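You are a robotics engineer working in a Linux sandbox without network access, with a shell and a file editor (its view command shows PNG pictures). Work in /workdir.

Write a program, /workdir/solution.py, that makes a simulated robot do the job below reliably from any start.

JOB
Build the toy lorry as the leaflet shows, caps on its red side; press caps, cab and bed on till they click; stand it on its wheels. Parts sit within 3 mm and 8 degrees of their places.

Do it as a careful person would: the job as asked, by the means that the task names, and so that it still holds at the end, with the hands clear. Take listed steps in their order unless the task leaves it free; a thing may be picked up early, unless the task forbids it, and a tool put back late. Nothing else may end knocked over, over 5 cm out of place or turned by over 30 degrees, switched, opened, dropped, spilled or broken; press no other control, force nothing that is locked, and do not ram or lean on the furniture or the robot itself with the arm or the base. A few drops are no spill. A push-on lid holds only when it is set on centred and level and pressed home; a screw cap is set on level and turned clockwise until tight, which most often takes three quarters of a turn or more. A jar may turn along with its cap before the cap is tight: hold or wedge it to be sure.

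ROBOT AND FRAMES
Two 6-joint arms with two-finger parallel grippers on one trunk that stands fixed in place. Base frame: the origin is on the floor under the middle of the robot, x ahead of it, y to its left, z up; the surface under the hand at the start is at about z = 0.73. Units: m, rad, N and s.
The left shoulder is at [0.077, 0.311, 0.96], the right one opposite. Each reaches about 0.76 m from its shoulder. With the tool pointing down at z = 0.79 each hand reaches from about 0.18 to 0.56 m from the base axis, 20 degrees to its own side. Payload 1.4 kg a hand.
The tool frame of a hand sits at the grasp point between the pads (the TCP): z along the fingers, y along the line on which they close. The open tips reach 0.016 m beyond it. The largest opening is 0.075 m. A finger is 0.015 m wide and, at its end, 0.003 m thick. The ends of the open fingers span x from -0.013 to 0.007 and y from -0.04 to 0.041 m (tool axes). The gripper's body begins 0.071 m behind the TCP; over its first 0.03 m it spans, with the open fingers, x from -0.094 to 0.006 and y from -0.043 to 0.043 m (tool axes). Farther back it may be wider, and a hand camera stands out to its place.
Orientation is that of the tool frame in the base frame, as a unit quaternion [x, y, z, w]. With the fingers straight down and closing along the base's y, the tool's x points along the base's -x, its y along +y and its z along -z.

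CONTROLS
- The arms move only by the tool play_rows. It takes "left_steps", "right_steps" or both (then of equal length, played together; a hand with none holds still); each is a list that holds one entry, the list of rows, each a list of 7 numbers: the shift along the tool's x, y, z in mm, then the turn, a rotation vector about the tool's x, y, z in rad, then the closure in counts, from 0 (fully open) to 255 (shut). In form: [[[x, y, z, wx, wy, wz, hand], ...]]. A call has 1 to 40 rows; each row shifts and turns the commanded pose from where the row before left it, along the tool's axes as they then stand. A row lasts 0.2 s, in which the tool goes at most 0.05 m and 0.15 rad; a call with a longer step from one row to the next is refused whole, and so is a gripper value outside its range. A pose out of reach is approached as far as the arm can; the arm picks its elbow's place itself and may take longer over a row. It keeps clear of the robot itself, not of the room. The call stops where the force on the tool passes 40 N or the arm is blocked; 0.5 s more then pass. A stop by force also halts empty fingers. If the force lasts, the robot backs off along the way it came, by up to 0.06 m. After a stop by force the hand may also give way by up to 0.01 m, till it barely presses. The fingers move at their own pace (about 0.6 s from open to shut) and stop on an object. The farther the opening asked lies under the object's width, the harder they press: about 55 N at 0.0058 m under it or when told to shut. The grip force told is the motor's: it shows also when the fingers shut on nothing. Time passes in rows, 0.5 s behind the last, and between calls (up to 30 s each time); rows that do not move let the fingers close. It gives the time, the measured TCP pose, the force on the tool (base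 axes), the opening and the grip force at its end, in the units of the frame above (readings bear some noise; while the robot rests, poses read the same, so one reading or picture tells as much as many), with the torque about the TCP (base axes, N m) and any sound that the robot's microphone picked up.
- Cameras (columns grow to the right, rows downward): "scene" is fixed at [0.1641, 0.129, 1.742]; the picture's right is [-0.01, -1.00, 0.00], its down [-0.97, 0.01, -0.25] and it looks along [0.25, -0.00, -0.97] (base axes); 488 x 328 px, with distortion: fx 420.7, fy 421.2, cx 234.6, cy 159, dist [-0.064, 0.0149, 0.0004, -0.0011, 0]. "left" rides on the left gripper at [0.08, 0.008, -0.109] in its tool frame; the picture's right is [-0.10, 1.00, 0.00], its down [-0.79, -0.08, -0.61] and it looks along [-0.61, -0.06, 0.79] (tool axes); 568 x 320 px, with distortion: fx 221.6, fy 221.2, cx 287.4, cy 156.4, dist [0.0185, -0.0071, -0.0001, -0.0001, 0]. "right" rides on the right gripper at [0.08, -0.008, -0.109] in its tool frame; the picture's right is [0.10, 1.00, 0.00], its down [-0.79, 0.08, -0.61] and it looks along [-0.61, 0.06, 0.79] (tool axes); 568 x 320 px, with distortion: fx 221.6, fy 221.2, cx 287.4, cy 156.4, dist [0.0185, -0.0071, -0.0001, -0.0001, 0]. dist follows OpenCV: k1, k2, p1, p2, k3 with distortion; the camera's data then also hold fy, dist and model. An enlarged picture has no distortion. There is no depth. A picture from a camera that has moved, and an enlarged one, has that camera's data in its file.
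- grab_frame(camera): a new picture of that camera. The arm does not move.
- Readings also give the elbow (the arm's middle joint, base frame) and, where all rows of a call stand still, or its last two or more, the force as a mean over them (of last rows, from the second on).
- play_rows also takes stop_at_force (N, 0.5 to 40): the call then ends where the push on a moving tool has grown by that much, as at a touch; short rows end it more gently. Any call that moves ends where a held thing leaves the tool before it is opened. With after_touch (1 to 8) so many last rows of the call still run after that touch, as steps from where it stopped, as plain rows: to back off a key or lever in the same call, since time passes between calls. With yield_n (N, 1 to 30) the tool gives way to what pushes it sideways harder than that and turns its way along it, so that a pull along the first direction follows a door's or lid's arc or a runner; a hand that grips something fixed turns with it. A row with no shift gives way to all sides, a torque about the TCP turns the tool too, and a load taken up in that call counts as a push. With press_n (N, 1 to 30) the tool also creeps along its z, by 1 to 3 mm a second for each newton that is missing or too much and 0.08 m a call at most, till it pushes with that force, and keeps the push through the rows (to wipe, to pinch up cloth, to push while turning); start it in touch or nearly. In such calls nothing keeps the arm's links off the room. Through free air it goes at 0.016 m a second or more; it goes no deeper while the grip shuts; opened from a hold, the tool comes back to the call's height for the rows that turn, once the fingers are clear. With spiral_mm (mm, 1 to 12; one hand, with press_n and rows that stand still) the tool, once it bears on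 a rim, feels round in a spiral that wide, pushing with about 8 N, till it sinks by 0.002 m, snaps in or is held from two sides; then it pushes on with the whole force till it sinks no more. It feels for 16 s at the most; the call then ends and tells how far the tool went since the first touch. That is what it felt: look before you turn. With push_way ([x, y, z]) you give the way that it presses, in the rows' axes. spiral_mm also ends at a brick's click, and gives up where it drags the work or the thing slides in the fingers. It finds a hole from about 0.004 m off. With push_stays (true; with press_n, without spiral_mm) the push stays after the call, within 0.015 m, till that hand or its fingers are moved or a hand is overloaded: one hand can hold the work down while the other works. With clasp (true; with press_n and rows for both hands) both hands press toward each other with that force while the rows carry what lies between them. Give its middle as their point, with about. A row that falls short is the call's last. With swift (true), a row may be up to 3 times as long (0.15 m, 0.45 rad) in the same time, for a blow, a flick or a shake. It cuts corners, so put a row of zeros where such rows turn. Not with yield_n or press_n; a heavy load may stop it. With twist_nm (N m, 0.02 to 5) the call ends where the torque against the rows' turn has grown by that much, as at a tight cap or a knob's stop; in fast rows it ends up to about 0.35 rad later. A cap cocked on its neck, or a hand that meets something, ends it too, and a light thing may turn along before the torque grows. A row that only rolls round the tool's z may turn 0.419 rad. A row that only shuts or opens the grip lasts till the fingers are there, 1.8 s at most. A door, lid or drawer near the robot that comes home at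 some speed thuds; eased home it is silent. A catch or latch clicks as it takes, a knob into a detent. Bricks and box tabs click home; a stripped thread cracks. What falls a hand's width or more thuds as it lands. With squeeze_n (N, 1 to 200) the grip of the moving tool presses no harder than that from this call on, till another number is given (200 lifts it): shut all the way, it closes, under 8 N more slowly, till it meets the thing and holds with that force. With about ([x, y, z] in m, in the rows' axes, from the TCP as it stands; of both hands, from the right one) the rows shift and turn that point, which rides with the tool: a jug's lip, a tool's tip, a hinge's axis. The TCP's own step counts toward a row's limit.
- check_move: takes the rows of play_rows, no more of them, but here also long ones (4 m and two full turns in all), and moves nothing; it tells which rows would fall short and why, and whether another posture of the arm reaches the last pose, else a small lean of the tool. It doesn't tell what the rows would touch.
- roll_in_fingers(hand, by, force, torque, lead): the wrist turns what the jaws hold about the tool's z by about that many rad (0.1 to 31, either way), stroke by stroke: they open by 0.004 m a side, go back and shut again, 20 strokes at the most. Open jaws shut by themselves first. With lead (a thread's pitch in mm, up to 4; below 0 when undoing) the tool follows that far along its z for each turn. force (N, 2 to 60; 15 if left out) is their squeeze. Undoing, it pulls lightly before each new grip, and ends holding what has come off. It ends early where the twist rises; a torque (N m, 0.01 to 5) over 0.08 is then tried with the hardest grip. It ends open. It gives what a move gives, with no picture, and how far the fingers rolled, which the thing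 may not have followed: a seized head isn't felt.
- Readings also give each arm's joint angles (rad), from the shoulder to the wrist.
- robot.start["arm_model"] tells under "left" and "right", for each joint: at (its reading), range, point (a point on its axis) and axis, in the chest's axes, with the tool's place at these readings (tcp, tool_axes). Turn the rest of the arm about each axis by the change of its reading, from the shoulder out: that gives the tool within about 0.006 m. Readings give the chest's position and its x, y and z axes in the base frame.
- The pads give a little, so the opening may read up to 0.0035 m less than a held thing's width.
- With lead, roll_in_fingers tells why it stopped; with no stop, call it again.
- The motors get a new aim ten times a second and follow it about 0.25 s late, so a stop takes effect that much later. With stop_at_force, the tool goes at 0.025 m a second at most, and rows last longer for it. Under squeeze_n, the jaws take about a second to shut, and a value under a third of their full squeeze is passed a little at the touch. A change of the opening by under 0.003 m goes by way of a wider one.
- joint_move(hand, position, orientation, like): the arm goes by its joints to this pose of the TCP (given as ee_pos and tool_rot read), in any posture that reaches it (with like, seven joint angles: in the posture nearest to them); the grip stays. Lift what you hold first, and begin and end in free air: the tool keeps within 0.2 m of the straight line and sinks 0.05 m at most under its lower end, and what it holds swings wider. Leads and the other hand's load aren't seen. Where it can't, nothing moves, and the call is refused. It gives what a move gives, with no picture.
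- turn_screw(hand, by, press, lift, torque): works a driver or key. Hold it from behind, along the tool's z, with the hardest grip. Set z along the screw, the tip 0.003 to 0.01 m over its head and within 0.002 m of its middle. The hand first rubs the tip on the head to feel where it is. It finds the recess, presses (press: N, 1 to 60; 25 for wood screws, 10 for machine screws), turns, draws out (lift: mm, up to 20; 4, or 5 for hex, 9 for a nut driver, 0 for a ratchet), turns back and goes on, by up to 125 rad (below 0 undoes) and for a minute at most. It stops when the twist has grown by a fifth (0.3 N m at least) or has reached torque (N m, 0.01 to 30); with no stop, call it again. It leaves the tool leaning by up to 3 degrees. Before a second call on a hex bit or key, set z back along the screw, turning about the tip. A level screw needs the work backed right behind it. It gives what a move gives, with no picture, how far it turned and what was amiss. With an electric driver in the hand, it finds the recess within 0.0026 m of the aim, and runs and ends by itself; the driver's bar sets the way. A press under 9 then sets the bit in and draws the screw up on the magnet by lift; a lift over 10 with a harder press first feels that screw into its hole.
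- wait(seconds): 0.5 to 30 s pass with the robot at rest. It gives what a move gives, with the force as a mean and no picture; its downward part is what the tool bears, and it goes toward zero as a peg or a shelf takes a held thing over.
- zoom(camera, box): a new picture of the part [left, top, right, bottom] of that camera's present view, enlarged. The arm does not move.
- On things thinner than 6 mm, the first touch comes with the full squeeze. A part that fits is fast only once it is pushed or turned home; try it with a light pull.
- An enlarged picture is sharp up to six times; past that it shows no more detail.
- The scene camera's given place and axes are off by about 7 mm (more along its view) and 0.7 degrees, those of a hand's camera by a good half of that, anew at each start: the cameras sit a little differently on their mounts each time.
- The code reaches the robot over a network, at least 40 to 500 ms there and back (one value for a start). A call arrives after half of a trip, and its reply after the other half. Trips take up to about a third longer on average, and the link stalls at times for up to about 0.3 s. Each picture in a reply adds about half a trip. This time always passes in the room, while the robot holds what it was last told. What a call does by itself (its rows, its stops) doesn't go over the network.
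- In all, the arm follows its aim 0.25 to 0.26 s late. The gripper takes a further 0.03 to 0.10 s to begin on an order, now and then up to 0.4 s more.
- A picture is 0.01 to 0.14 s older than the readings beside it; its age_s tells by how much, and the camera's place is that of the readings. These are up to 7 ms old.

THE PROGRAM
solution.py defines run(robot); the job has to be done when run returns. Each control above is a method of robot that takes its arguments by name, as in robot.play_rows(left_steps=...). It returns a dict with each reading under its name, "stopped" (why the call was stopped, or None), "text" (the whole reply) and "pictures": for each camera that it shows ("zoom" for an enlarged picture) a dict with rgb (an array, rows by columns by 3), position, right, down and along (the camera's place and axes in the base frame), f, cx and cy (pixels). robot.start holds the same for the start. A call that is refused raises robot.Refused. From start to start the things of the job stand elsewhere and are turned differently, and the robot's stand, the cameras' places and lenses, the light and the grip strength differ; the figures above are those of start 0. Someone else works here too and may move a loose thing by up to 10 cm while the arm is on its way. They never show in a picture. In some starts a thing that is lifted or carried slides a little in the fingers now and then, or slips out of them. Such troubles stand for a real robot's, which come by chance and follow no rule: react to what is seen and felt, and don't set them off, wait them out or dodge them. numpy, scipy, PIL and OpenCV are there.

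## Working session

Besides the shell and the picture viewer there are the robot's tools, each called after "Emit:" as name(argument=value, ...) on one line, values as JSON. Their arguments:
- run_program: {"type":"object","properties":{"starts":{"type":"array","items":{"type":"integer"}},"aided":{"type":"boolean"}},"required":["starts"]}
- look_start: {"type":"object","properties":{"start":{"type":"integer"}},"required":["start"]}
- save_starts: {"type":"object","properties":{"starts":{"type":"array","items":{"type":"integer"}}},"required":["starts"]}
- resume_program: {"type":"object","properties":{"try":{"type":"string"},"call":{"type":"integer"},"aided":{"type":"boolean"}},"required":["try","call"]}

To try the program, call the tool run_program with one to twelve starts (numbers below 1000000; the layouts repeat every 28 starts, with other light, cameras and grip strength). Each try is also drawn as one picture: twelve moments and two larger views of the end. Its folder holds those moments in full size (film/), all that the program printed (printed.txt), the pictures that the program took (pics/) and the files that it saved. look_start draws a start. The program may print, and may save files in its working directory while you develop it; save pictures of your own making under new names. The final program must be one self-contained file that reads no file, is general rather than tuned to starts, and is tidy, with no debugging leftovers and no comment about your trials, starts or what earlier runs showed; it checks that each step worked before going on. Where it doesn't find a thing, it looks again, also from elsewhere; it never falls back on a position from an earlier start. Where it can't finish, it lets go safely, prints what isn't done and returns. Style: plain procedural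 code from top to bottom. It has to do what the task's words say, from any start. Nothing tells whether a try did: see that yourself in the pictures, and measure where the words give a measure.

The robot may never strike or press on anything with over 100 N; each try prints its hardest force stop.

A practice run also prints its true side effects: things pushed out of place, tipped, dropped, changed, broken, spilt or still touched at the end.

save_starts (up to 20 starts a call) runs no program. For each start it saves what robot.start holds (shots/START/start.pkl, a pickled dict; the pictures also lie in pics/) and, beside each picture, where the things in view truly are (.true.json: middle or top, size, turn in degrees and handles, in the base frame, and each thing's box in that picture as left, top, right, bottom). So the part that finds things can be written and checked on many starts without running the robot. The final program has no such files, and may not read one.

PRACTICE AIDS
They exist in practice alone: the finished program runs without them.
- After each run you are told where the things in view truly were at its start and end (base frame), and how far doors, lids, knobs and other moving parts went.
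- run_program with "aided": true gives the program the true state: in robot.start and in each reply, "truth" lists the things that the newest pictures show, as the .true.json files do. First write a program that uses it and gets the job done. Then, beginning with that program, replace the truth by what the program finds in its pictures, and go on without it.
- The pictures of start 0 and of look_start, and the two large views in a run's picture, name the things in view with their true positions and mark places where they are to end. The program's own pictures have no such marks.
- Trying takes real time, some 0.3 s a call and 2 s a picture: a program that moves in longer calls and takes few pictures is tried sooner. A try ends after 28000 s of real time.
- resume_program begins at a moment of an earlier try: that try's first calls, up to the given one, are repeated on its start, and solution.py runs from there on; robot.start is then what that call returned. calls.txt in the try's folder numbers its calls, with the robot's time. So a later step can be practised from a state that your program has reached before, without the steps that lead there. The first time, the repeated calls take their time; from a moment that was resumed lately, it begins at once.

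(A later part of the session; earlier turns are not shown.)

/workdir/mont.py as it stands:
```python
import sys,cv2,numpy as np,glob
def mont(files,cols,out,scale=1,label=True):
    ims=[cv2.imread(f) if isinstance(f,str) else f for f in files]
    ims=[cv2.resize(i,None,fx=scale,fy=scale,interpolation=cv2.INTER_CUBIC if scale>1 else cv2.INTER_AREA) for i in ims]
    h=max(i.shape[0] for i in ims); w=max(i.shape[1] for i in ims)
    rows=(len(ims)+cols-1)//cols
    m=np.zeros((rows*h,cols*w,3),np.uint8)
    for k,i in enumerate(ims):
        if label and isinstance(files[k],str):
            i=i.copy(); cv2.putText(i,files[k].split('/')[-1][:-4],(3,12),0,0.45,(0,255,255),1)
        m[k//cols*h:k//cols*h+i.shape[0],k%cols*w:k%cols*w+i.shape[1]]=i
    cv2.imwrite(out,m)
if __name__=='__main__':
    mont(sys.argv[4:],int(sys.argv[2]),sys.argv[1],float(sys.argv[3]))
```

```bash
cd /workdir; python3 - <<'E'
import pickle,numpy as np
for s in range(14):
    d=pickle.load(open(f'shots/{s}/start.pkl','rb'))
    m=d['arm_model']
    p=d['pictures']
    print(s,d['chest position'],d['chest axes'][0],m['left']['point'][0],m['right']['point'][0],d['left_ee_pos'],d['right_ee_pos'],p['left']['f'],p['right']['f'],p['left']['rgb'].shape,p['scene']['position'])
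    from scipy.spatial.transform import Rotation as Ro
    for h in ['left','right']:
        R=Ro.from_quat(d[h+'_tool_rot']).as_matrix()
        print('    ',np.round(R.T@(p[h]['position']-d[h+'_ee_pos']),4),np.round(R.T@p[h]['along'],3),np.round(R.T@p[h]['right'],3),p[h]['cx'],p[h]['cy'],p[h]['dist'][:2])
E
python3 - <<'E'
import pickle,cv2,numpy as np
ims=[]
for s in [1,2,3,5,7,8,11,13]:
    d=pickle.load(open(f'/workdir/shots/{s}/start.pkl','rb'))
    for h in ['left','right']:
        ims.append(cv2.resize(d['pictures'][h]['rgb'][:,:,::-1],(426,240),interpolation=cv2.INTER_AREA))
m=np.vstack([np.hstack(ims[i*4:i*4+4]) for i in range(4)])
cv2.imwrite('/workdir/v/m.png',m)
E
```

```text
0 [-0.0002, -0.0, 0.9601] [1.0, -0.0004, 0.0] [0.06, 0.3, -0.0409] [0.06, -0.3, -0.0409] [0.335, 0.5149, 0.9517] [0.3481, -0.1845, 0.9499] 221.6 221.6 (320, 568, 3) [0.1641 0.129  1.742 ]
     [ 0.0796  0.0082 -0.11  ] [-0.607 -0.062  0.793] [-0.099  0.995  0.002] 287.4 156.4 [ 0.0185 -0.0071]
     [ 0.0791 -0.0071 -0.11  ] [-0.607  0.059  0.792] [0.098 0.995 0.001] 287.4 156.4 [ 0.0185 -0.0071]
1 [-0.0001, 0.0001, 0.96] [1.0, -0.0004, 0.0] [0.06, 0.3, -0.0409] [0.06, -0.3, -0.0409] [0.233, 0.494, 0.9841] [0.2672, -0.0476, 0.9813] 221.6 221.6 (320, 568, 3) [ 0.0564 -0.9137  1.7099]
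     [ 0.0801  0.0086 -0.1097] [-0.61  -0.061  0.79 ] [-0.098  0.995  0.001] 287.4 156.4 [ 0.0185 -0.0071]
     [ 0.0785 -0.0073 -0.1101] [-0.609  0.059  0.791] [ 0.096  0.995 -0.   ] 287.4 156.4 [ 0.0185 -0.0071]
2 [-0.0, 0.0, 0.96] [1.0, -0.0004, 0.0] [0.06, 0.3, -0.0409] [0.06, -0.3, -0.0409] [0.3833, 0.4348, 0.946] [0.2845, -0.2728, 1.0248] 221.6 221.6 (320, 568, 3) [ 0.1954 -0.7562  1.2053]
     [ 0.0799  0.0077 -0.11  ] [-0.61  -0.059  0.79 ] [-0.097  0.995 -0.   ] 287.4 156.4 [ 0.0185 -0.0071]
     [ 0.0807 -0.009  -0.1098] [-0.61   0.061  0.79 ] [ 0.098  0.995 -0.001] 287.4 156.4 [ 0.0185 -0.0071]
3 [-0.0, 0.0001, 0.9598] [1.0, -0.0004, 0.0] [0.06, 0.3, -0.0409] [0.06, -0.3, -0.0409] [0.3457, 0.1912, 0.9503] [0.3157, -0.1059, 0.9506] 221.6 221.6 (320, 568, 3) [0.202  0.2915 1.8057]
     [ 0.0803  0.0077 -0.11  ] [-0.61  -0.059  0.79 ] [-0.098  0.995 -0.001] 287.4 156.4 [ 0.0185 -0.0071]
     [ 0.0809 -0.007  -0.1099] [-0.609  0.06   0.791] [ 0.096  0.995 -0.002] 287.4 156.4 [ 0.0185 -0.0071]
4 [-0.0, 0.0001, 0.9599] [1.0, -0.0004, 0.0] [0.06, 0.3, -0.0409] [0.06, -0.3, -0.0409] [0.3326, 0.5165, 0.9497] [0.3097, -0.1243, 0.9506] 221.6 221.6 (320, 568, 3) [-0.0488 -0.7181  1.0454]
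     [ 0.0801  0.0082 -0.1098] [-0.609 -0.06   0.791] [-0.098  0.995 -0.   ] 287.4 156.4 [ 0.0185 -0.0071]
     [ 0.0789 -0.0075 -0.1099] [-0.609  0.06   0.791] [ 0.097  0.995 -0.001] 287.4 156.4 [ 0.0185 -0.0071]
5 [-0.0001, 0.0, 0.9599] [1.0, -0.0004, 0.0] [0.06, 0.3, -0.0409] [0.06, -0.3, -0.0409] [0.3091, 0.1176, 0.95] [0.2929, -0.1597, 1.0002] 221.6 221.6 (320, 568, 3) [ 0.1083 -0.8166  1.0699]
     [ 0.0801  0.0079 -0.1096] [-0.609 -0.058  0.791] [-0.097  0.995 -0.001] 287.4 156.4 [ 0.0185 -0.0071]
     [ 0.0769 -0.0069 -0.1064] [-0.608  0.061  0.792] [ 0.098  0.995 -0.002] 287.4 156.4 [ 0.0185 -0.0071]
6 [-0.0, -0.0, 0.96] [1.0, -0.0004, 0.0] [0.06, 0.3, -0.0409] [0.06, -0.3, -0.0409] [0.3294, 0.2202, 0.9495] [0.2622, -0.0828, 0.9906] 221.6 221.6 (320, 568, 3) [0.1089 0.3164 2.0508]
     [ 0.0803  0.008  -0.1099] [-0.608 -0.06   0.792] [-0.097  0.995  0.001] 287.4 156.4 [ 0.0185 -0.0071]
     [ 0.0805 -0.0064 -0.11  ] [-0.608  0.059  0.792] [ 0.096  0.995 -0.001] 287.4 156.4 [ 0.0185 -0.0071]
7 [-0.0001, 0.0, 0.9599] [1.0, 0.0, 0.0] [0.06, 0.3, -0.0409] [0.06, -0.3, -0.0409] [0.2548, 0.4742, 0.974] [0.2613, -0.0809, 1.0107] 221.6 221.6 (320, 568, 3) [ 0.3623 -0.673   1.3462]
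     [ 0.0797  0.0082 -0.1096] [-0.609 -0.06   0.791] [-0.097  0.995  0.001] 287.4 156.4 [ 0.0185 -0.0071]
     [ 0.0792 -0.0082 -0.1098] [-0.607  0.059  0.793] [0.099 0.995 0.002] 287.4 156.4 [ 0.0185 -0.0071]
8 [0.0001, -0.0, 0.9601] [1.0, 0.0, 0.0] [0.06, 0.3, -0.0409] [0.06, -0.3, -0.0409] [0.2909, 0.1659, 1.0219] [0.3495, -0.4894, 0.9499] 221.6 221.6 (320, 568, 3) [ 0.2043 -0.8963  1.8877]
     [ 0.0803  0.008  -0.1099] [-0.608 -0.06   0.792] [-0.098  0.995 -0.001] 287.4 156.4 [ 0.0185 -0.0071]
     [ 0.0793 -0.0067 -0.1102] [-0.607  0.059  0.792] [ 0.096  0.995 -0.001] 287.4 156.4 [ 0.0185 -0.0071]
9 [-0.0001, 0.0, 0.9599] [1.0, -0.0004, 0.0] [0.06, 0.3, -0.0409] [0.06, -0.3, -0.0409] [0.2881, 0.1677, 0.982] [0.2622, -0.0707, 0.9912] 221.6 221.6 (320, 568, 3) [ 0.1035 -0.7869  1.1227]
     [ 0.0806  0.0078 -0.1098] [-0.61  -0.061  0.79 ] [-0.097  0.995  0.002] 287.4 156.4 [ 0.0185 -0.0071]
     [ 0.0812 -0.0071 -0.1099] [-0.61   0.058  0.791] [0.097 0.995 0.002] 287.4 156.4 [ 0.0185 -0.0071]
10 [0.0, -0.0002, 0.96] [1.0, -0.0004, 0.0] [0.06, 0.3, -0.0409] [0.06, -0.3, -0.0409] [0.3184, 0.1025, 0.9854] [0.3154, -0.2372, 0.9967] 221.6 221.6 (320, 568, 3) [ 0.2028 -0.8762  1.4138]
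     [ 0.0797  0.0079 -0.1093] [-0.609 -0.059  0.791] [-0.095  0.995  0.001] 287.4 156.4 [ 0.0185 -0.0071]
     [ 0.0793 -0.0075 -0.1098] [-0.609  0.061  0.791] [ 0.098  0.995 -0.001] 287.4 156.4 [ 0.0185 -0.0071]
11 [-0.0001, -0.0001, 0.96] [1.0, 0.0002, 0.0] [0.06, 0.3, -0.0409] [0.06, -0.3, -0.0409] [0.2861, 0.1732, 0.9923] [0.3207, -0.0997, 0.9505] 221.6 221.6 (320, 568, 3) [ 0.7923 -0.7677  1.3314]
     [ 0.08    0.0084 -0.1102] [-0.61  -0.061  0.79 ] [-0.098  0.995  0.001] 287.4 156.4 [ 0.0185 -0.0071]
     [ 0.0787 -0.0075 -0.11  ] [-0.61   0.058  0.79 ] [0.096 0.995 0.001] 287.4 156.4 [ 0.0185 -0.0071]
12 [-0.0001, -0.0001, 0.9601] [1.0, -0.0004, 0.0] [0.06, 0.3, -0.0409] [0.06, -0.3, -0.0409] [0.3771, 0.1991, 0.9502] [0.3229, -0.0881, 0.95] 221.6 221.6 (320, 568, 3) [0.0256 0.0079 1.4839]
     [ 0.0803  0.0079 -0.1097] [-0.611 -0.06   0.789] [-0.099  0.995 -0.001] 287.4 156.4 [ 0.0185 -0.0071]
     [ 0.081  -0.0079 -0.11  ] [-0.609  0.059  0.791] [ 0.096  0.995 -0.   ] 287.4 156.4 [ 0.0185 -0.0071]
13 [-0.0002, -0.0, 0.9602] [1.0, -0.0004, 0.0] [0.06, 0.3, -0.0409] [0.06, -0.3, -0.0409] [0.3494, 0.1866, 0.9501] [0.3186, -0.0976, 0.9508] 221.6 221.6 (320, 568, 3) [ 0.0775 -0.7285  1.3193]
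     [ 0.0799  0.0081 -0.1099] [-0.609 -0.059  0.791] [-0.097  0.995 -0.   ] 287.4 156.4 [ 0.0185 -0.0071]
     [ 0.0787 -0.008  -0.1098] [-0.608  0.06   0.791] [ 0.097  0.995 -0.   ] 287.4 156.4 [ 0.0185 -0.0071]
```

View /workdir/v/m.png

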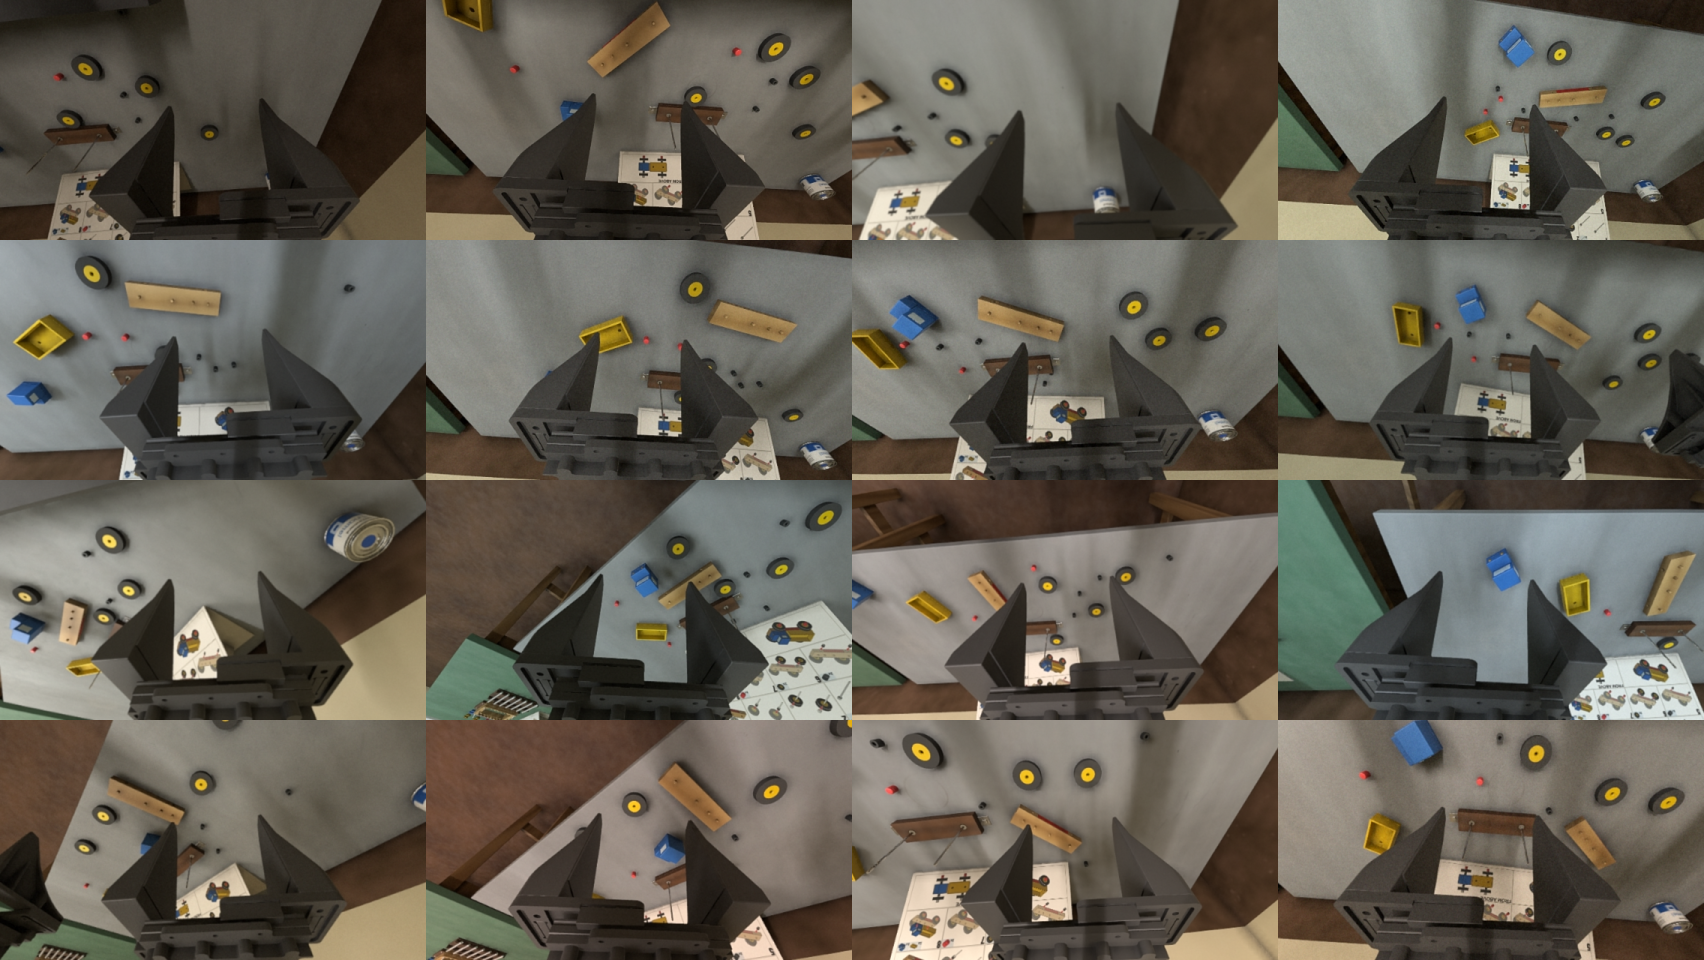

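```bash
cd /workdir; cat > kin0.py <<'E'
import pickle,numpy as np
from scipy.spatial.transform import Rotation as Ro
np.set_printoptions(precision=5,suppress=True)
for s in [0,4,7]:
  d=pickle.load(open(f'shots/{s}/start.pkl','rb'))
  for h in ['left','right']:
    m=d['arm_model'][h]
    P=np.array(m['point']);A=np.array(m['axis']);at=np.array(m['at']);tcp=np.array(m['tcp']);R=np.array(m['tool_axes']).T
    # bring to zero
    for i in range(7):
        if i==2: continue
        Q=Ro.from_rotvec(-at[i]*A[i]/np.linalg.norm(A[i])).as_matrix()
        P[i+1:]=(P[i+1:]-P[i])@Q.T+P[i]; A[i+1:]=A[i+1:]@Q.T; tcp=Q@(tcp-P[i])+P[i]; R=Q@R
    print(h,P[[0,1,3,4,5,6]].round(4).tolist(),A[[0,1,3,4,5,6]].round(3).tolist(),tcp,R.round(3).tolist())
E
python3 kin0.py
```

```text
left [[0.06, 0.3, -0.0409], [0.0801, 0.3, -0.0], [0.08, 0.3, 0.2639], [0.0199, 0.2999, 0.509], [-0.0195, 0.3, 0.583], [0.02, 0.2647, 0.583]] [[0.0, 0.0, -1.0], [-0.0, 1.0, 0.0], [-0.0, 1.0, 0.0], [-0.0, 1.0, 0.0], [-1.0, -0.0, 0.0], [-0.0, 1.0, 0.0]] [0.06396 0.1337  0.58299] [[1.0, 0.0, 0.0], [0.0, -0.0, -1.0], [-0.0, 1.0, -0.0]]
right [[0.06, -0.3, -0.0409], [0.08, -0.3, -0.0], [0.08, -0.3, 0.264], [0.02, -0.3, 0.509], [-0.0195, -0.3, 0.583], [0.02, -0.2647, 0.583]] [[0.0, 0.0, 1.0], [0.0, 1.0, 0.0], [0.0, 1.0, -0.0], [0.0, 1.0, -0.0], [1.0, 0.0, 0.0], [-0.0, 1.0, -0.0]] [ 0.06405 -0.13371  0.58302] [[1.0, 0.0, -0.0], [0.0, -0.0, 1.0], [0.0, -1.0, -0.0]]
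left [[0.06, 0.3, -0.0409], [0.08, 0.2999, -0.0], [0.08, 0.3, 0.264], [0.0201, 0.3, 0.5089], [-0.0194, 0.3, 0.5829], [0.0201, 0.2647, 0.5829]] [[0.0, 0.0, -1.0], [0.0, 1.0, 0.0], [0.0, 1.0, 0.0], [0.0, 1.0, -0.0], [-1.0, 0.0, -0.0], [0.0, 1.0, -0.0]] [0.06404 0.13373 0.58286] [[1.0, -0.0, -0.0], [-0.0, 0.0, -1.0], [0.0, 1.0, 0.0]]
right [[0.06, -0.3, -0.0409], [0.08, -0.3, 0.0], [0.08, -0.3, 0.264], [0.02, -0.2999, 0.509], [-0.0195, -0.3, 0.583], [0.02, -0.2647, 0.583]] [[0.0, 0.0, 1.0], [0.0, 1.0, 0.0], [0.0, 1.0, 0.0], [0.0, 1.0, 0.0], [1.0, 0.0, 0.0], [-0.0, 1.0, -0.0]] [ 0.064   -0.13373  0.583  ] [[1.0, 0.0, -0.0], [0.0, 0.0, 1.0], [0.0, -1.0, -0.0]]
left [[0.06, 0.3, -0.0409], [0.08, 0.2999, -0.0], [0.08, 0.2999, 0.264], [0.02, 0.3, 0.509], [-0.0195, 0.3, 0.583], [0.02, 0.2647, 0.5831]] [[0.0, 0.0, -1.0], [0.0, 1.0, 0.0], [0.0, 1.0, -0.0], [0.0, 1.0, -0.0], [-1.0, 0.0, -0.0], [0.0, 1.0, 0.0]] [0.06406 0.13374 0.58298] [[1.0, -0.0, -0.0], [-0.0, -0.0, -1.0], [0.0, 1.0, -0.0]]
right [[0.06, -0.3, -0.0409], [0.08, -0.2999, 0.0], [0.08, -0.3, 0.264], [0.02, -0.3, 0.509], [-0.0195, -0.3, 0.583], [0.02, -0.2647, 0.583]] [[0.0, 0.0, 1.0], [0.0, 1.0, 0.0], [0.0, 1.0, -0.0], [0.0, 1.0, -0.0], [1.0, -0.0, 0.0], [0.0, 1.0, -0.0]] [ 0.06404 -0.13371  0.58304] [[1.0, 0.0, 0.0], [-0.0, -0.0, 1.0], [0.0, -1.0, -0.0]]
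```

```bash
cd /workdir; cat > lib.py <<'E'
import numpy as np, cv2, pickle, time
from scipy.spatial.transform import Rotation
np.set_printoptions(precision=4,suppress=True,linewidth=200)
SIDE={'left':-1.0,'right':1.0}
BASE={'left':np.array([0.06,0.3,0.96]),'right':np.array([0.06,-0.3,0.96])}
UPPER=0.264; FORE=np.hypot(0.06,0.245); BEND=np.arctan2(0.06,0.245); WRIST=0.074
TIP=np.array([0.044,0,0.1663])
LO=np.array([-2.58,-1.5359,0.0349,-1.5359,-1.5359,-2.0595]); HI=np.array([2.58,2.0595,3.0543,1.5359,1.5359,2.0595])
def rot(v): return Rotation.from_rotvec(v).as_matrix()
def rotvec(R): return Rotation.from_matrix(R).as_rotvec()
def rx(a): c,s=np.cos(a),np.sin(a); return np.array([[1,0,0],[0,c,-s],[0,s,c]])
def ry(a): c,s=np.cos(a),np.sin(a); return np.array([[c,0,s],[0,1,0],[-s,0,c]])
def rz(a): c,s=np.cos(a),np.sin(a); return np.array([[c,-s,0],[s,c,0],[0,0,1]])
def pose(R,p):
    T=np.eye(4); T[:3,:3]=R; T[:3,3]=p; return T
def inv(T): return pose(T[:3,:3].T,-T[:3,:3].T@T[:3,3])
def links(h,q):
    A=rz(q[0]); th=q[1]+q[2]+q[3]
    d=lambda t: A@np.array([np.sin(t),0,np.cos(t)])
    s=BASE[h]+A@[0.02,0,0]; e=s+UPPER*d(q[1]); f=e+FORE*d(q[1]+q[2]-BEND); w=f+WRIST*d(th)
    R=A@ry(th)@rx(q[4])@rz(q[5])
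    return s,e,f,w,pose(R,w+R@TIP)
def fk(h,q): return links(h,q)[4]
def ik(h,T):
    R=T[:3,:3]; w=T[:3,3]-R@TIP-BASE[h]
    a=np.arctan2(w[1],w[0]); M=rz(-a)@R
    b=-np.arcsin(np.clip(M[1,2],-1,1)); th=np.arctan2(M[0,2],M[2,2])%(2*np.pi); c=np.arctan2(M[1,0],M[1,1])
    r=np.hypot(w[0],w[1])-0.02-WRIST*np.sin(th); z=w[2]-WRIST*np.cos(th)
    k=(r*r+z*z-UPPER**2-FORE**2)/(2*UPPER*FORE)
    if abs(k)>1: return None
    e=np.arccos(k); s=np.arctan2(r,z)-np.arctan2(FORE*np.sin(e),UPPER+FORE*np.cos(e))
    return np.array([a,s,e+BEND,th-s-e-BEND,b,c])
def ok(q,m=0.03): return q is not None and np.all(q>LO+m) and np.all(q<HI-m)
def read_pose(r,h): return pose(Rotation.from_quat(r[h+'_tool_rot']).as_matrix(),r[h+'_ee_pos'])
def read_q(r,h):
    j=r[h+'_joint angles']; s=SIDE[h]
    return np.array([s*j[0],j[1],j[3],j[4],s*(j[5]-np.pi/2),s*j[6]])
def tool(p,yaw=0,pitch=0,roll=0):
    "fingers down, leaning away by pitch toward heading yaw"
    return pose(rz(yaw)@ry(np.pi-pitch)@rz(roll),p)
def row(A,B,g):
    D=inv(A)@B
    return [float(x) for x in np.r_[D[:3,3]*1000,rotvec(D[:3,:3])]]+[int(g)]
def jpath(h,A,B,step=0.04,turn=0.13):
    qa,qb=ik(h,A),ik(h,B)
    for n in range(1,200):
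        P=[A]+[fk(h,qa+(qb-qa)*k/n) for k in range(1,n)]+[B]
        if all(np.linalg.norm(a[:3,3]-b[:3,3])<step and np.linalg.norm(rotvec(a[:3,:3].T@b[:3,:3]))<turn for a,b in zip(P,P[1:])): return P[1:]
def lpath(A,B,step=0.04,turn=0.13):
    v=rotvec(A[:3,:3].T@B[:3,:3]); d=B[:3,3]-A[:3,3]
    n=int(max(np.linalg.norm(v)/turn,np.linalg.norm(d)/step))+1
    return [pose(A[:3,:3]@rot(v*k/n),A[:3,3]+d*k/n) for k in range(1,n+1)]
class Bot:
    def __init__(s,robot):
        s.robot=robot; s.r=robot.start; s.cmd={h:read_pose(s.r,h) for h in SIDE}; s.g={h:0 for h in SIDE}
    def play(s,h,P,g=None,**k):
        if g is not None: s.g[h]=g
        for i in range(0,len(P),40):
            Q=[s.cmd[h]]+P[i:i+40]
            s.r=s.robot.play_rows(**{h+'_steps':[[row(a,b,s.g[h]) for a,b in zip(Q,Q[1:])]]},**k)
            s.cmd[h]=Q[-1]
            if s.r['stopped']: print('STOP',s.r['stopped']); break
        return s.r
    def go(s,h,T,g=None,**k): return s.play(h,jpath(h,s.cmd[h],T),g,**k)
    def line(s,h,T,g=None,step=0.04,**k): return s.play(h,lpath(s.cmd[h],T,step),g,**k)
def camT(p): return pose(np.array([p['right'],p['down'],p['along']]).T,p['position'])
E
cat > solution.py <<'E'
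import sys; sys.path.append('/workdir')
from lib import *
def run(robot):
    b=Bot(robot); rng=np.random.default_rng(1); log=[]
    for h in SIDE: print(h, (fk(h,read_q(b.r,h))-read_pose(b.r,h))[:3].round(4).tolist())
    t0=time.time()
    for h in ['right','left']:
        s=SIDE[h]; o='left' if h=='right' else 'right'
        b.go(o,tool([0.25,s*0.5,1.02],s*0.8))
        n=0
        while n<30:
            p=np.array([rng.uniform(0.25,0.5),-s*rng.uniform(-0.12,0.3),rng.uniform(0.92,1.0)])
            yaw=rng.uniform(-1.2,1.2); pitch=rng.uniform(-0.5,0.7)
            T=tool(p,yaw,pitch)
            if n>=25: T=tool(p+[0.05,0,0.02],rng.uniform(-0.3,0.3)+s*0.2,np.pi/2,rng.choice([-1,1])*np.pi/2)
            q=ik(h,T)
            if not ok(q,0.1) or links(h,q)[2][0]<0.2: continue
            C=T@pose(np.eye(3),[0.08,0,-0.109]); v=T[:3,:3]@[-0.35,0,0.93]
            hit=C[:3,3]+v*(0.73-C[2,3])/v[2]
            if n<25 and not(0.3<hit[0]<0.6 and -0.25<hit[1]<0.3): continue
            P=jpath(h,b.cmd[h],T)
            if min(x[2,3] for x in P)<0.905: continue
            n+=1
            r=b.play(h,P+[T])
            t1=time.time(); f=robot.grab_frame(camera=h)
            log.append(dict(h=h,cmd=T,path=P,r={k:v for k,v in r.items() if k not in('text','truth')},pic=f['pictures'][h],truth=f.get('truth'),dt=time.time()-t1))
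        b.go(h,tool([0.3,-s*0.3,1.02],0))
    pickle.dump(log,open('log.pkl','wb'))
    print('total',time.time()-t0,np.mean([l['dt'] for l in log]))
E
```

```text
(no output)
```

Emit:
run_program(starts=[4,5,12], aided=true)

```text
start 4: the program ran to its end; ended at 185 s after 124 calls; force stops 0; side effects: none; picture: runs/005_start4/film.png
truly, at the start (base frame, m): lorry chassis middle [0.322, -0.036, 0.742], turned -116.0 degrees; steel axle middle [0.55, 0.015, 0.799], turned -90.0 degrees; toy wheel middle [0.494, 0.093, 0.737], turned 84.0 degrees; short spacer middle [0.459, 0.018, 0.737], turned 36.0 degrees; toy wheel middle [0.427, 0.342, 0.737], turned 103.0 degrees; short spacer middle [0.6, 0.176, 0.737], turned -134.0 degrees; steel axle middle [0.55, -0.095, 0.799], turned -90.0 degrees; toy wheel middle [0.329, 0.137, 0.737], turned 15.0 degrees; short spacer middle [0.42, 0.201, 0.737], turned -98.0 degrees; toy wheel middle [0.557, 0.277, 0.737], turned 12.0 degrees; short spacer middle [0.411, -0.081, 0.737], turned -113.0 degrees; red cap middle [0.455, -0.266, 0.737], turned 148.0 degrees; red cap middle [0.338, -0.197, 0.737], turned -125.0 degrees; lorry cab middle [0.415, -0.193, 0.755], turned -15.0 degrees; load bed middle [0.561, -0.284, 0.744], turned 62.0 degrees
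truly, at the end (base frame, m): lorry chassis middle [0.322, -0.036, 0.742], turned -116.0 degrees; steel axle middle [0.55, 0.015, 0.799], turned -90.0 degrees; toy wheel middle [0.494, 0.093, 0.737], turned 84.0 degrees; short spacer middle [0.459, 0.018, 0.737], turned 36.0 degrees; toy wheel middle [0.427, 0.342, 0.737], turned 103.0 degrees; short spacer middle [0.6, 0.176, 0.737], turned -134.0 degrees; steel axle middle [0.55, -0.095, 0.799], turned -90.0 degrees; toy wheel middle [0.329, 0.137, 0.737], turned 15.0 degrees; short spacer middle [0.42, 0.201, 0.737], turned -98.0 degrees; toy wheel middle [0.557, 0.277, 0.737], turned 12.0 degrees; short spacer middle [0.411, -0.081, 0.737], turned -113.0 degrees; red cap middle [0.455, -0.266, 0.737], turned 148.0 degrees; red cap middle [0.338, -0.197, 0.737], turned -125.0 degrees; lorry cab middle [0.415, -0.193, 0.755], turned -15.0 degrees; load bed middle [0.561, -0.284, 0.744], turned 62.0 degrees
left [[0.0, -0.001, -0.0006, -0.0006], [-0.001, 0.0, -0.0007, 0.0001], [0.0006, -0.0007, -0.0, 0.0]]
right [[-0.0, -0.001, -0.0014, 0.0001], [-0.0011, -0.0, 0.001, 0.0003], [0.0013, 0.001, 0.0, -0.0002]]
total 118.50053715705872 0.7381969730059306

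start 5: the program ran to its end; ended at 202 s after 124 calls; force stops 0; side effects: none; picture: runs/005_start5/film.png
truly, at the start (base frame, m): lorry chassis middle [0.372, 0.005, 0.742], turned 65.0 degrees; steel axle middle [0.5, 0.015, 0.799], turned -90.0 degrees; toy wheel middle [0.435, 0.399, 0.737], turned 13.0 degrees; short spacer middle [0.416, -0.113, 0.737], turned 157.0 degrees; toy wheel middle [0.54, 0.239, 0.737], turned 167.0 degrees; short spacer middle [0.423, -0.214, 0.737], turned 119.0 degrees; steel axle middle [0.5, -0.095, 0.799], turned -90.0 degrees; toy wheel middle [0.449, 0.297, 0.737], turned 172.0 degrees; toy wheel middle [0.365, 0.231, 0.737], turned 24.0 degrees; short spacer middle [0.575, 0.012, 0.737], turned -98.0 degrees; red cap middle [0.407, -0.294, 0.737], turned -151.0 degrees; red cap middle [0.501, -0.199, 0.737], turned -24.0 degrees; lorry cab middle [0.338, -0.211, 0.755], turned -152.0 degrees; load bed middle [0.412, -0.359, 0.744], turned 176.0 degrees
truly, at the end (base frame, m): lorry chassis middle [0.372, 0.005, 0.742], turned 65.0 degrees; steel axle middle [0.5, 0.015, 0.799], turned -90.0 degrees; toy wheel middle [0.435, 0.399, 0.737], turned 13.0 degrees; short spacer middle [0.416, -0.113, 0.737], turned 157.0 degrees; toy wheel middle [0.54, 0.239, 0.737], turned 167.0 degrees; short spacer middle [0.423, -0.214, 0.737], turned 119.0 degrees; steel axle middle [0.5, -0.095, 0.799], turned -90.0 degrees; toy wheel middle [0.449, 0.297, 0.737], turned 172.0 degrees; toy wheel middle [0.365, 0.231, 0.737], turned 24.0 degrees; short spacer middle [0.575, 0.012, 0.737], turned -98.0 degrees; red cap middle [0.407, -0.294, 0.737], turned -151.0 degrees; red cap middle [0.501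, -0.199, 0.737], turned -24.0 degrees; lorry cab middle [0.338, -0.211, 0.755], turned -152.0 degrees; load bed middle [0.412, -0.359, 0.744], turned 176.0 degrees
left [[0.0, -0.0011, -0.0009, -0.0003], [-0.0011, 0.0, 0.0, 0.0002], [0.0009, 0.0, 0.0, -0.0003]]
right [[0.0, -0.001, -0.0009, -0.0002], [-0.001, -0.0, 0.0004, 0.0004], [0.0009, 0.0004, 0.0, -0.0001]]
total 125.7163290977478 0.7589833498001098

start 12: the program ran to its end; ended at 175 s after 124 calls; force stops 0; side effects: none; picture: runs/005_start12/film.png
truly, at the start (base frame, m): lorry chassis middle [0.301, 0.064, 0.742], turned 97.0 degrees; steel axle middle [0.5, 0.015, 0.799], turned -90.0 degrees; toy wheel middle [0.304, 0.256, 0.737], turned -126.0 degrees; short spacer middle [0.22, 0.229, 0.737], turned -77.0 degrees; toy wheel middle [0.305, 0.376, 0.737], turned -90.0 degrees; short spacer middle [0.371, 0.02, 0.737], turned -146.0 degrees; steel axle middle [0.5, -0.095, 0.799], turned -90.0 degrees; toy wheel middle [0.432, 0.251, 0.737], turned -26.0 degrees; short spacer middle [0.411, -0.032, 0.737], turned 56.0 degrees; toy wheel middle [0.449, 0.364, 0.737], turned -117.0 degrees; short spacer middle [0.541, 0.159, 0.737], turned -2.0 degrees; red cap middle [0.296, -0.152, 0.737], turned -92.0 degrees; red cap middle [0.396, -0.415, 0.737], turned -31.0 degrees; lorry cab middle [0.556, -0.304, 0.755], turned -41.0 degrees; load bed middle [0.353, -0.276, 0.744], turned 18.0 degrees; leaflet middle [0.674, 0.001, 0.863], turned -94.0 degrees
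truly, at the end (base frame, m): lorry chassis middle [0.301, 0.064, 0.742], turned 97.0 degrees; steel axle middle [0.5, 0.015, 0.799], turned -90.0 degrees; toy wheel middle [0.304, 0.256, 0.737], turned -126.0 degrees; toy wheel middle [0.305, 0.376, 0.737], turned -90.0 degrees; steel axle middle [0.5, -0.095, 0.799], turned -90.0 degrees; toy wheel middle [0.432, 0.251, 0.737], turned -26.0 degrees; short spacer middle [0.411, -0.032, 0.737], turned 56.0 degrees; toy wheel middle [0.449, 0.364, 0.737], turned -117.0 degrees; red cap middle [0.396, -0.415, 0.737], turned -31.0 degrees; lorry cab middle [0.556, -0.304, 0.755], turned -41.0 degrees; load bed middle [0.353, -0.276, 0.744], turned 18.0 degrees
left [[0.0, -0.0001, 0.0027, 0.0002], [-0.0, 0.0, -0.0, 0.0002], [-0.0027, -0.0, 0.0, 0.0002]]
right [[-0.0, 0.001, -0.0005, 0.0002], [0.001, 0.0, -0.0002, -0.0002], [0.0005, -0.0002, -0.0, 0.0004]]
total 115.09426927566528 0.731072195370992
```

```bash
cd /workdir; ls runs
```

```text
002_start1
003_start4
004_start4
005_start12
005_start4
005_start5
```

```bash
cd /workdir; cat > an1.py <<'E'
from lib import *
import sys
for s in [4,5,12]:
    log=pickle.load(open(f'runs/005_start{s}/log.pkl','rb'))
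    for h in SIDE:
        E=[];D=[]
        for l in log:
            if l['h']!=h: continue
            qc=ik(h,l['cmd']); q=ik(h,read_pose(l['r'],h)); 
            d=qc-ik(h,l['path'][0])
            E.append(q-qc); D.append(d)
        E=np.array(E)*1000;D=np.array(D)
        print(s,h)
        for j in range(6):
            p=E[D[:,j]>0.05,j]; n=E[D[:,j]<-0.05,j]
            print('   j',j,'pos %.1f+-%.1f neg %.1f+-%.1f'%(p.mean(),p.std(),n.mean(),n.std()),end=';')
        print()
E
python3 an1.py; python3 - <<'E'
import pickle,cv2,numpy as np
import sys; sys.path.append('/workdir')
from mont import mont
log=pickle.load(open('/workdir/runs/005_start5/log.pkl','rb'))
mont([log[i]['pic']['rgb'][:,:,::-1] for i in [0,1,2,25,26,27,30,31,55]],3,'/workdir/v/m.png')
E
```

```text
4 left
   j 0 pos -3.6+-3.7 neg 2.8+-2.0;   j 1 pos -9.6+-3.1 neg 11.2+-5.7;   j 2 pos -8.9+-4.2 neg 10.2+-3.4;   j 3 pos -4.7+-4.4 neg 8.3+-3.2;   j 4 pos -8.1+-2.8 neg 5.6+-2.9;   j 5 pos -7.2+-2.8 neg 4.1+-4.1;
4 right
   j 0 pos -4.1+-2.1 neg 3.6+-2.3;   j 1 pos -13.4+-3.8 neg 11.9+-3.5;   j 2 pos -8.4+-3.4 neg 10.1+-7.0;   j 3 pos -4.3+-5.4 neg 9.5+-5.1;   j 4 pos -7.7+-2.6 neg 5.8+-2.7;   j 5 pos -8.0+-3.0 neg 9.3+-3.8;
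5 left
   j 0 pos -4.8+-3.6 neg 4.9+-2.3;   j 1 pos -14.4+-4.7 neg 6.0+-6.8;   j 2 pos -3.0+-7.0 neg 18.0+-9.3;   j 3 pos -11.0+-5.8 neg 7.2+-7.5;   j 4 pos -9.4+-2.8 neg 6.3+-3.2;   j 5 pos -9.3+-3.3 neg 5.7+-5.0;
5 right
   j 0 pos -1.7+-2.6 neg 4.7+-4.3;   j 1 pos -9.0+-8.9 neg 11.4+-6.4;   j 2 pos -9.3+-8.2 neg 3.5+-14.0;   j 3 pos -4.4+-5.7 neg 12.1+-4.8;   j 4 pos -6.1+-4.7 neg 8.1+-3.3;   j 5 pos -8.3+-2.6 neg 9.0+-4.6;
12 left
   j 0 pos -5.7+-4.3 neg 2.0+-4.9;   j 1 pos -12.0+-5.5 neg 7.6+-6.4;   j 2 pos -7.3+-9.8 neg 12.9+-9.1;   j 3 pos -6.6+-6.9 neg 7.1+-6.6;   j 4 pos -10.2+-3.2 neg 6.8+-3.6;   j 5 pos -8.4+-4.7 neg 3.2+-4.2;
12 right
   j 0 pos -4.7+-4.1 neg 4.2+-4.7;   j 1 pos -11.9+-4.8 neg 11.4+-5.5;   j 2 pos -10.2+-10.8 neg 8.7+-8.3;   j 3 pos -6.7+-6.6 neg 11.8+-7.0;   j 4 pos -7.5+-3.2 neg 5.7+-3.3;   j 5 pos -7.1+-4.8 neg 8.8+-5.5;
```

View /workdir/v/m.png

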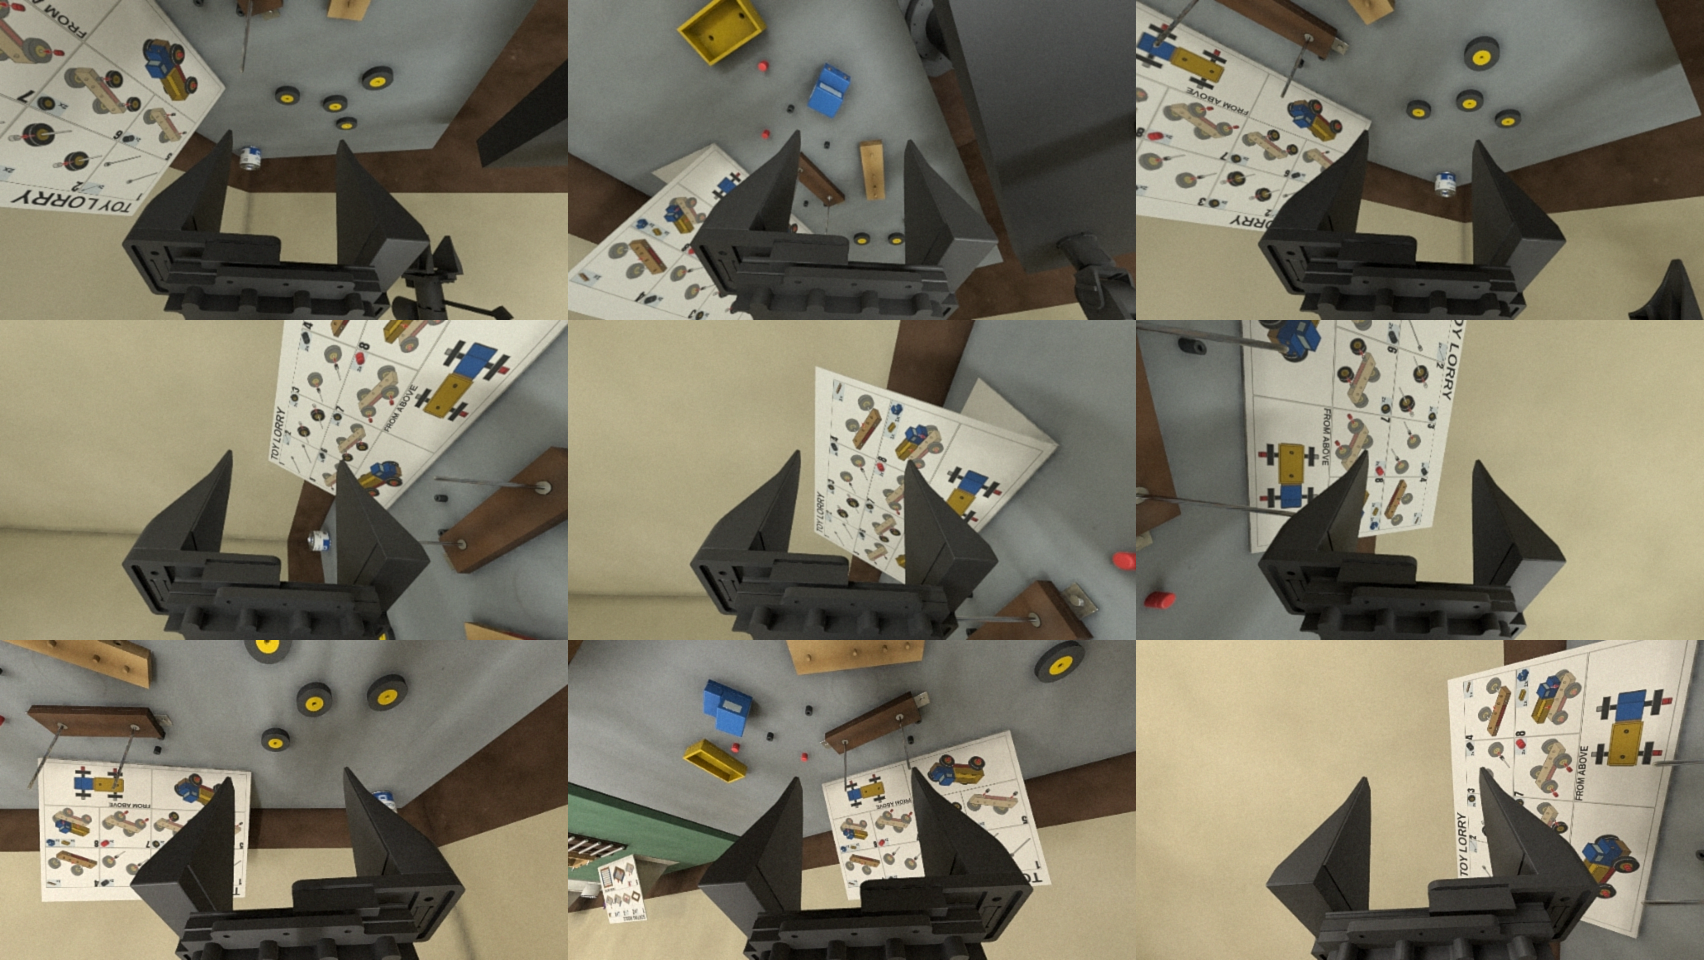

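```bash
cd /workdir; cat > an2.py <<'E'
from lib import *
import sys
from scipy.optimize import least_squares
def K(p): return np.array([[p['f'],0,p['cx']],[0,p.get('fy',p['f']),p['cy']],[0,0,1]])
def blobs(p):
    im=p['rgb'].astype(np.float32); r,g,b=im[...,0],im[...,1],im[...,2]
    out=[]
    for kind,val,thr in [('toy wheel',(np.minimum(r,g*1.2)-b)/(r+15),0.55),('red cap',(r-np.maximum(g,b))/(r+15),0.5)]:
        m=((val>thr)&(r>70)).astype(np.uint8)
        n,L,st,ce=cv2.connectedComponentsWithStats(m)
        for i in range(1,n):
            x,y,w,h,a=st[i]
            if a<8 or a>1500 or x<3 or y<3 or x+w>565 or y+h>317: continue
            mm=(L==i).astype(np.uint8); c=cv2.findContours(mm,cv2.RETR_EXTERNAL,cv2.CHAIN_APPROX_NONE)[0][0]
            cv2.drawContours(mm,[c],0,1,-1)
            ys,xs=np.nonzero(mm)
            C=np.cov(np.c_[xs,ys].T); 
            if len(xs)/(4*np.pi*np.sqrt(np.linalg.det(C))+1e-9)<0.93: continue
            d=cv2.dilate(mm,np.ones((3,3),np.uint8)); e=cv2.erode(mm,np.ones((3,3),np.uint8))
            ch=(r-b) if kind=='toy wheel' else (r-g)
            top=np.percentile(ch[mm>0],80)
            wgt=np.where(e>0,1,np.clip(ch/top,0,1))*d
            yy,xx=np.mgrid[:320,:568]
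            u=np.array([(wgt*xx).sum(),(wgt*yy).sum()])/wgt.sum()
            n_=cv2.undistortPoints(u.reshape(1,1,2)+OFF,K(p),np.array(p['dist'])).ravel()
            out.append((kind,n_,wgt.sum()))
    return out
OFF=0.5
def load(s):
    log=pickle.load(open(f'runs/005_start{s}/log.pkl','rb'))
    pts={}
    for l in log:
        for t in l['truth']:
            if t['name']=='toy wheel': pts[tuple(t['centre'][:2])]=(t['name'],np.r_[t['centre'][:2],0.744])
            if t['name']=='red cap': pts[tuple(t['centre'][:2])]=(t['name'],np.r_[t['centre'][:2],0.7372])
    for l in log:
        l['b']=blobs(l['pic']); l['T']=read_pose(l['r'],l['h']); l['C']=camT(l['pic']); l['q']=ik(l['h'],l['T'])
        U,_,V=np.linalg.svd(l['C'][:3,:3]); l['C'][:3,:3]=U@V
    return log,list(pts.values())
def cam(l,x):
    q=l['q']; h=l['h']
    T=fk(h,q+x[:6])
    return T@pose(rot(x[6:9]),x[9:12])@inv(l['T'])@l['C']
def proj(C,X):
    v=(X-C[:3,3])@C[:3,:3]; return v[:2]/v[2],v[2]
if __name__=='__main__':
  for s in [4,5,12]:
    log,pts=load(s)
    for h in SIDE:
        L=[l for l in log if l['h']==h]
        x=np.zeros(12)
        for gate in [0.12,0.08,0.04,0.025,0.02]:
            M=[]
            for l in L:
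                C=cam(l,x); l['m']=[]
                for kind,X in pts:
                    u,z=proj(C,X)
                    if z<0.05: continue
                    c=[(np.linalg.norm(u-b[1]),b[1]) for b in l['b'] if b[0]==kind]
                    if c:
                        d,b=min(c,key=lambda t:t[0])
                        if d<gate: M.append((l,X,b)); l['m'].append((X,b))
            def res(x):
                Cs={id(l):cam(l,x) for l in L}
                return np.r_[np.concatenate([(proj(Cs[id(l)],X)[0]-b)*221 for l,X,b in M]),x[:6]/0.05,x[6:9]/0.05,x[9:]/0.01]
            o=least_squares(res,x,loss='soft_l1'); x=o.x
        e=o.fun[:-12]
        print(s,h,len(M),'rms px %.2f med %.2f'%(e.std(),np.median(abs(e))),'joint deg',np.degrees(x[:6]).round(2),'cam',np.degrees(x[6:9]).round(2),(x[9:]*1000).round(1))
        for l in L[:4]:
            D=inv(l['T'])@cam(l,x)@inv(l['C'])@l['T']; print('     tool err',(D[:3,3]*1000).round(1),np.degrees(rotvec(D[:3,:3])).round(1))
E
python3 an2.py
```

```text
4 left 95 rms px 0.97 med 0.61 joint deg [-0.88  0.17  0.02 -2.21 -2.04 -1.3 ] cam [-0.16 -0.57 -1.01] [ 4.6 -3.9 -3.7]
     tool err [-4.2 -6.8 -1.4] [-1.  -3.1 -1.8]
     tool err [-3.6 -8.6 -1.1] [-1.  -3.2 -1.8]
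     tool err [-4.6 -3.8 -1. ] [-2.2 -2.5 -1.5]
     tool err [-4.4 -4.  -1. ] [-2.  -2.6 -1.5]
4 right 70 rms px 1.73 med 0.95 joint deg [-2.87  3.8  -0.67  2.61 -1.72 -2.13] cam [-0.59  0.75 -2.14] [ -6.5   0.1 -18.8]
     tool err [ 22.6 -14.9  -4.7] [-3.   4.7 -0. ]
     tool err [ 2.2 -4.3 -9.6] [-5.1  4.5 -1.1]
     tool err [  4.9 -22.    8.8] [ 1.4  6.6 -2.9]
     tool err [ 11.6 -18.3   0.7] [ 0.1  6.7 -2.5]
5 left 93 rms px 1.01 med 0.65 joint deg [-0.26  0.25  0.13 -2.12  0.63  0.24] cam [-0.05 -0.49  0.09] [ 6.1  2.3 -4.8]
     tool err [ 0.2 -3.1 -2.1] [ 1.2 -1.9  0.3]
     tool err [ 0.3 -3.8 -1.5] [ 1.2 -1.9  0.4]
     tool err [-2.2 -0.3 -1.2] [ 0.5 -2.3  0.6]
     tool err [-1.7 -0.6 -1.4] [ 0.6 -2.2  0.6]
5 right 86 rms px 0.92 med 0.48 joint deg [-0.89  1.8  -0.52  1.04  0.37 -0.94] cam [-0.02  0.36 -0.98] [  8.7   0.5 -17.3]
     tool err [ 20.5  -6.8 -10.5] [-0.1  2.5 -0.5]
     tool err [ 12.1  -3.5 -14.2] [-0.9  2.5 -0.9]
     tool err [12.6 -8.7 -5.3] [ 1.7  2.3 -1.7]
     tool err [15.1 -7.7 -8.8] [ 1.2  2.6 -1.5]
12 left 56 rms px 1.59 med 1.08 joint deg [ 0.31  1.36  1.01  0.24 -2.79 -0.32] cam [-0.52 -0.33  0.17] [ -2.8 -11.4 -11. ]
     tool err [ 4.4 -0.7 -1.4] [-4.1  1.2  0. ]
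     tool err [ 2.5 -0.9  2.4] [-4.1  1.1 -0. ]
     tool err [ 3.1 -2.7  0.1] [-3.2  2.5 -0.4]
     tool err [ 5.2 -2.5 -0.7] [-3.3  2.3 -0.4]
12 right 55 rms px 0.68 med 0.42 joint deg [ 0.28  0.15  0.53 -1.37  1.66 -1.53] cam [ 0.03 -0.09 -1.73] [-1.6  2.1 -5. ]
     tool err [-1.1 -2.7 -1.7] [ 1.6  0.1 -3.7]
     tool err [-2.7 -4.  -2.2] [ 1.8  0.2 -3.6]
     tool err [-4.3  0.7 -1.2] [ 1.1 -1.4 -3.3]
     tool err [-3.2 -1.1 -1.9] [ 1.4 -1.  -3.4]
```

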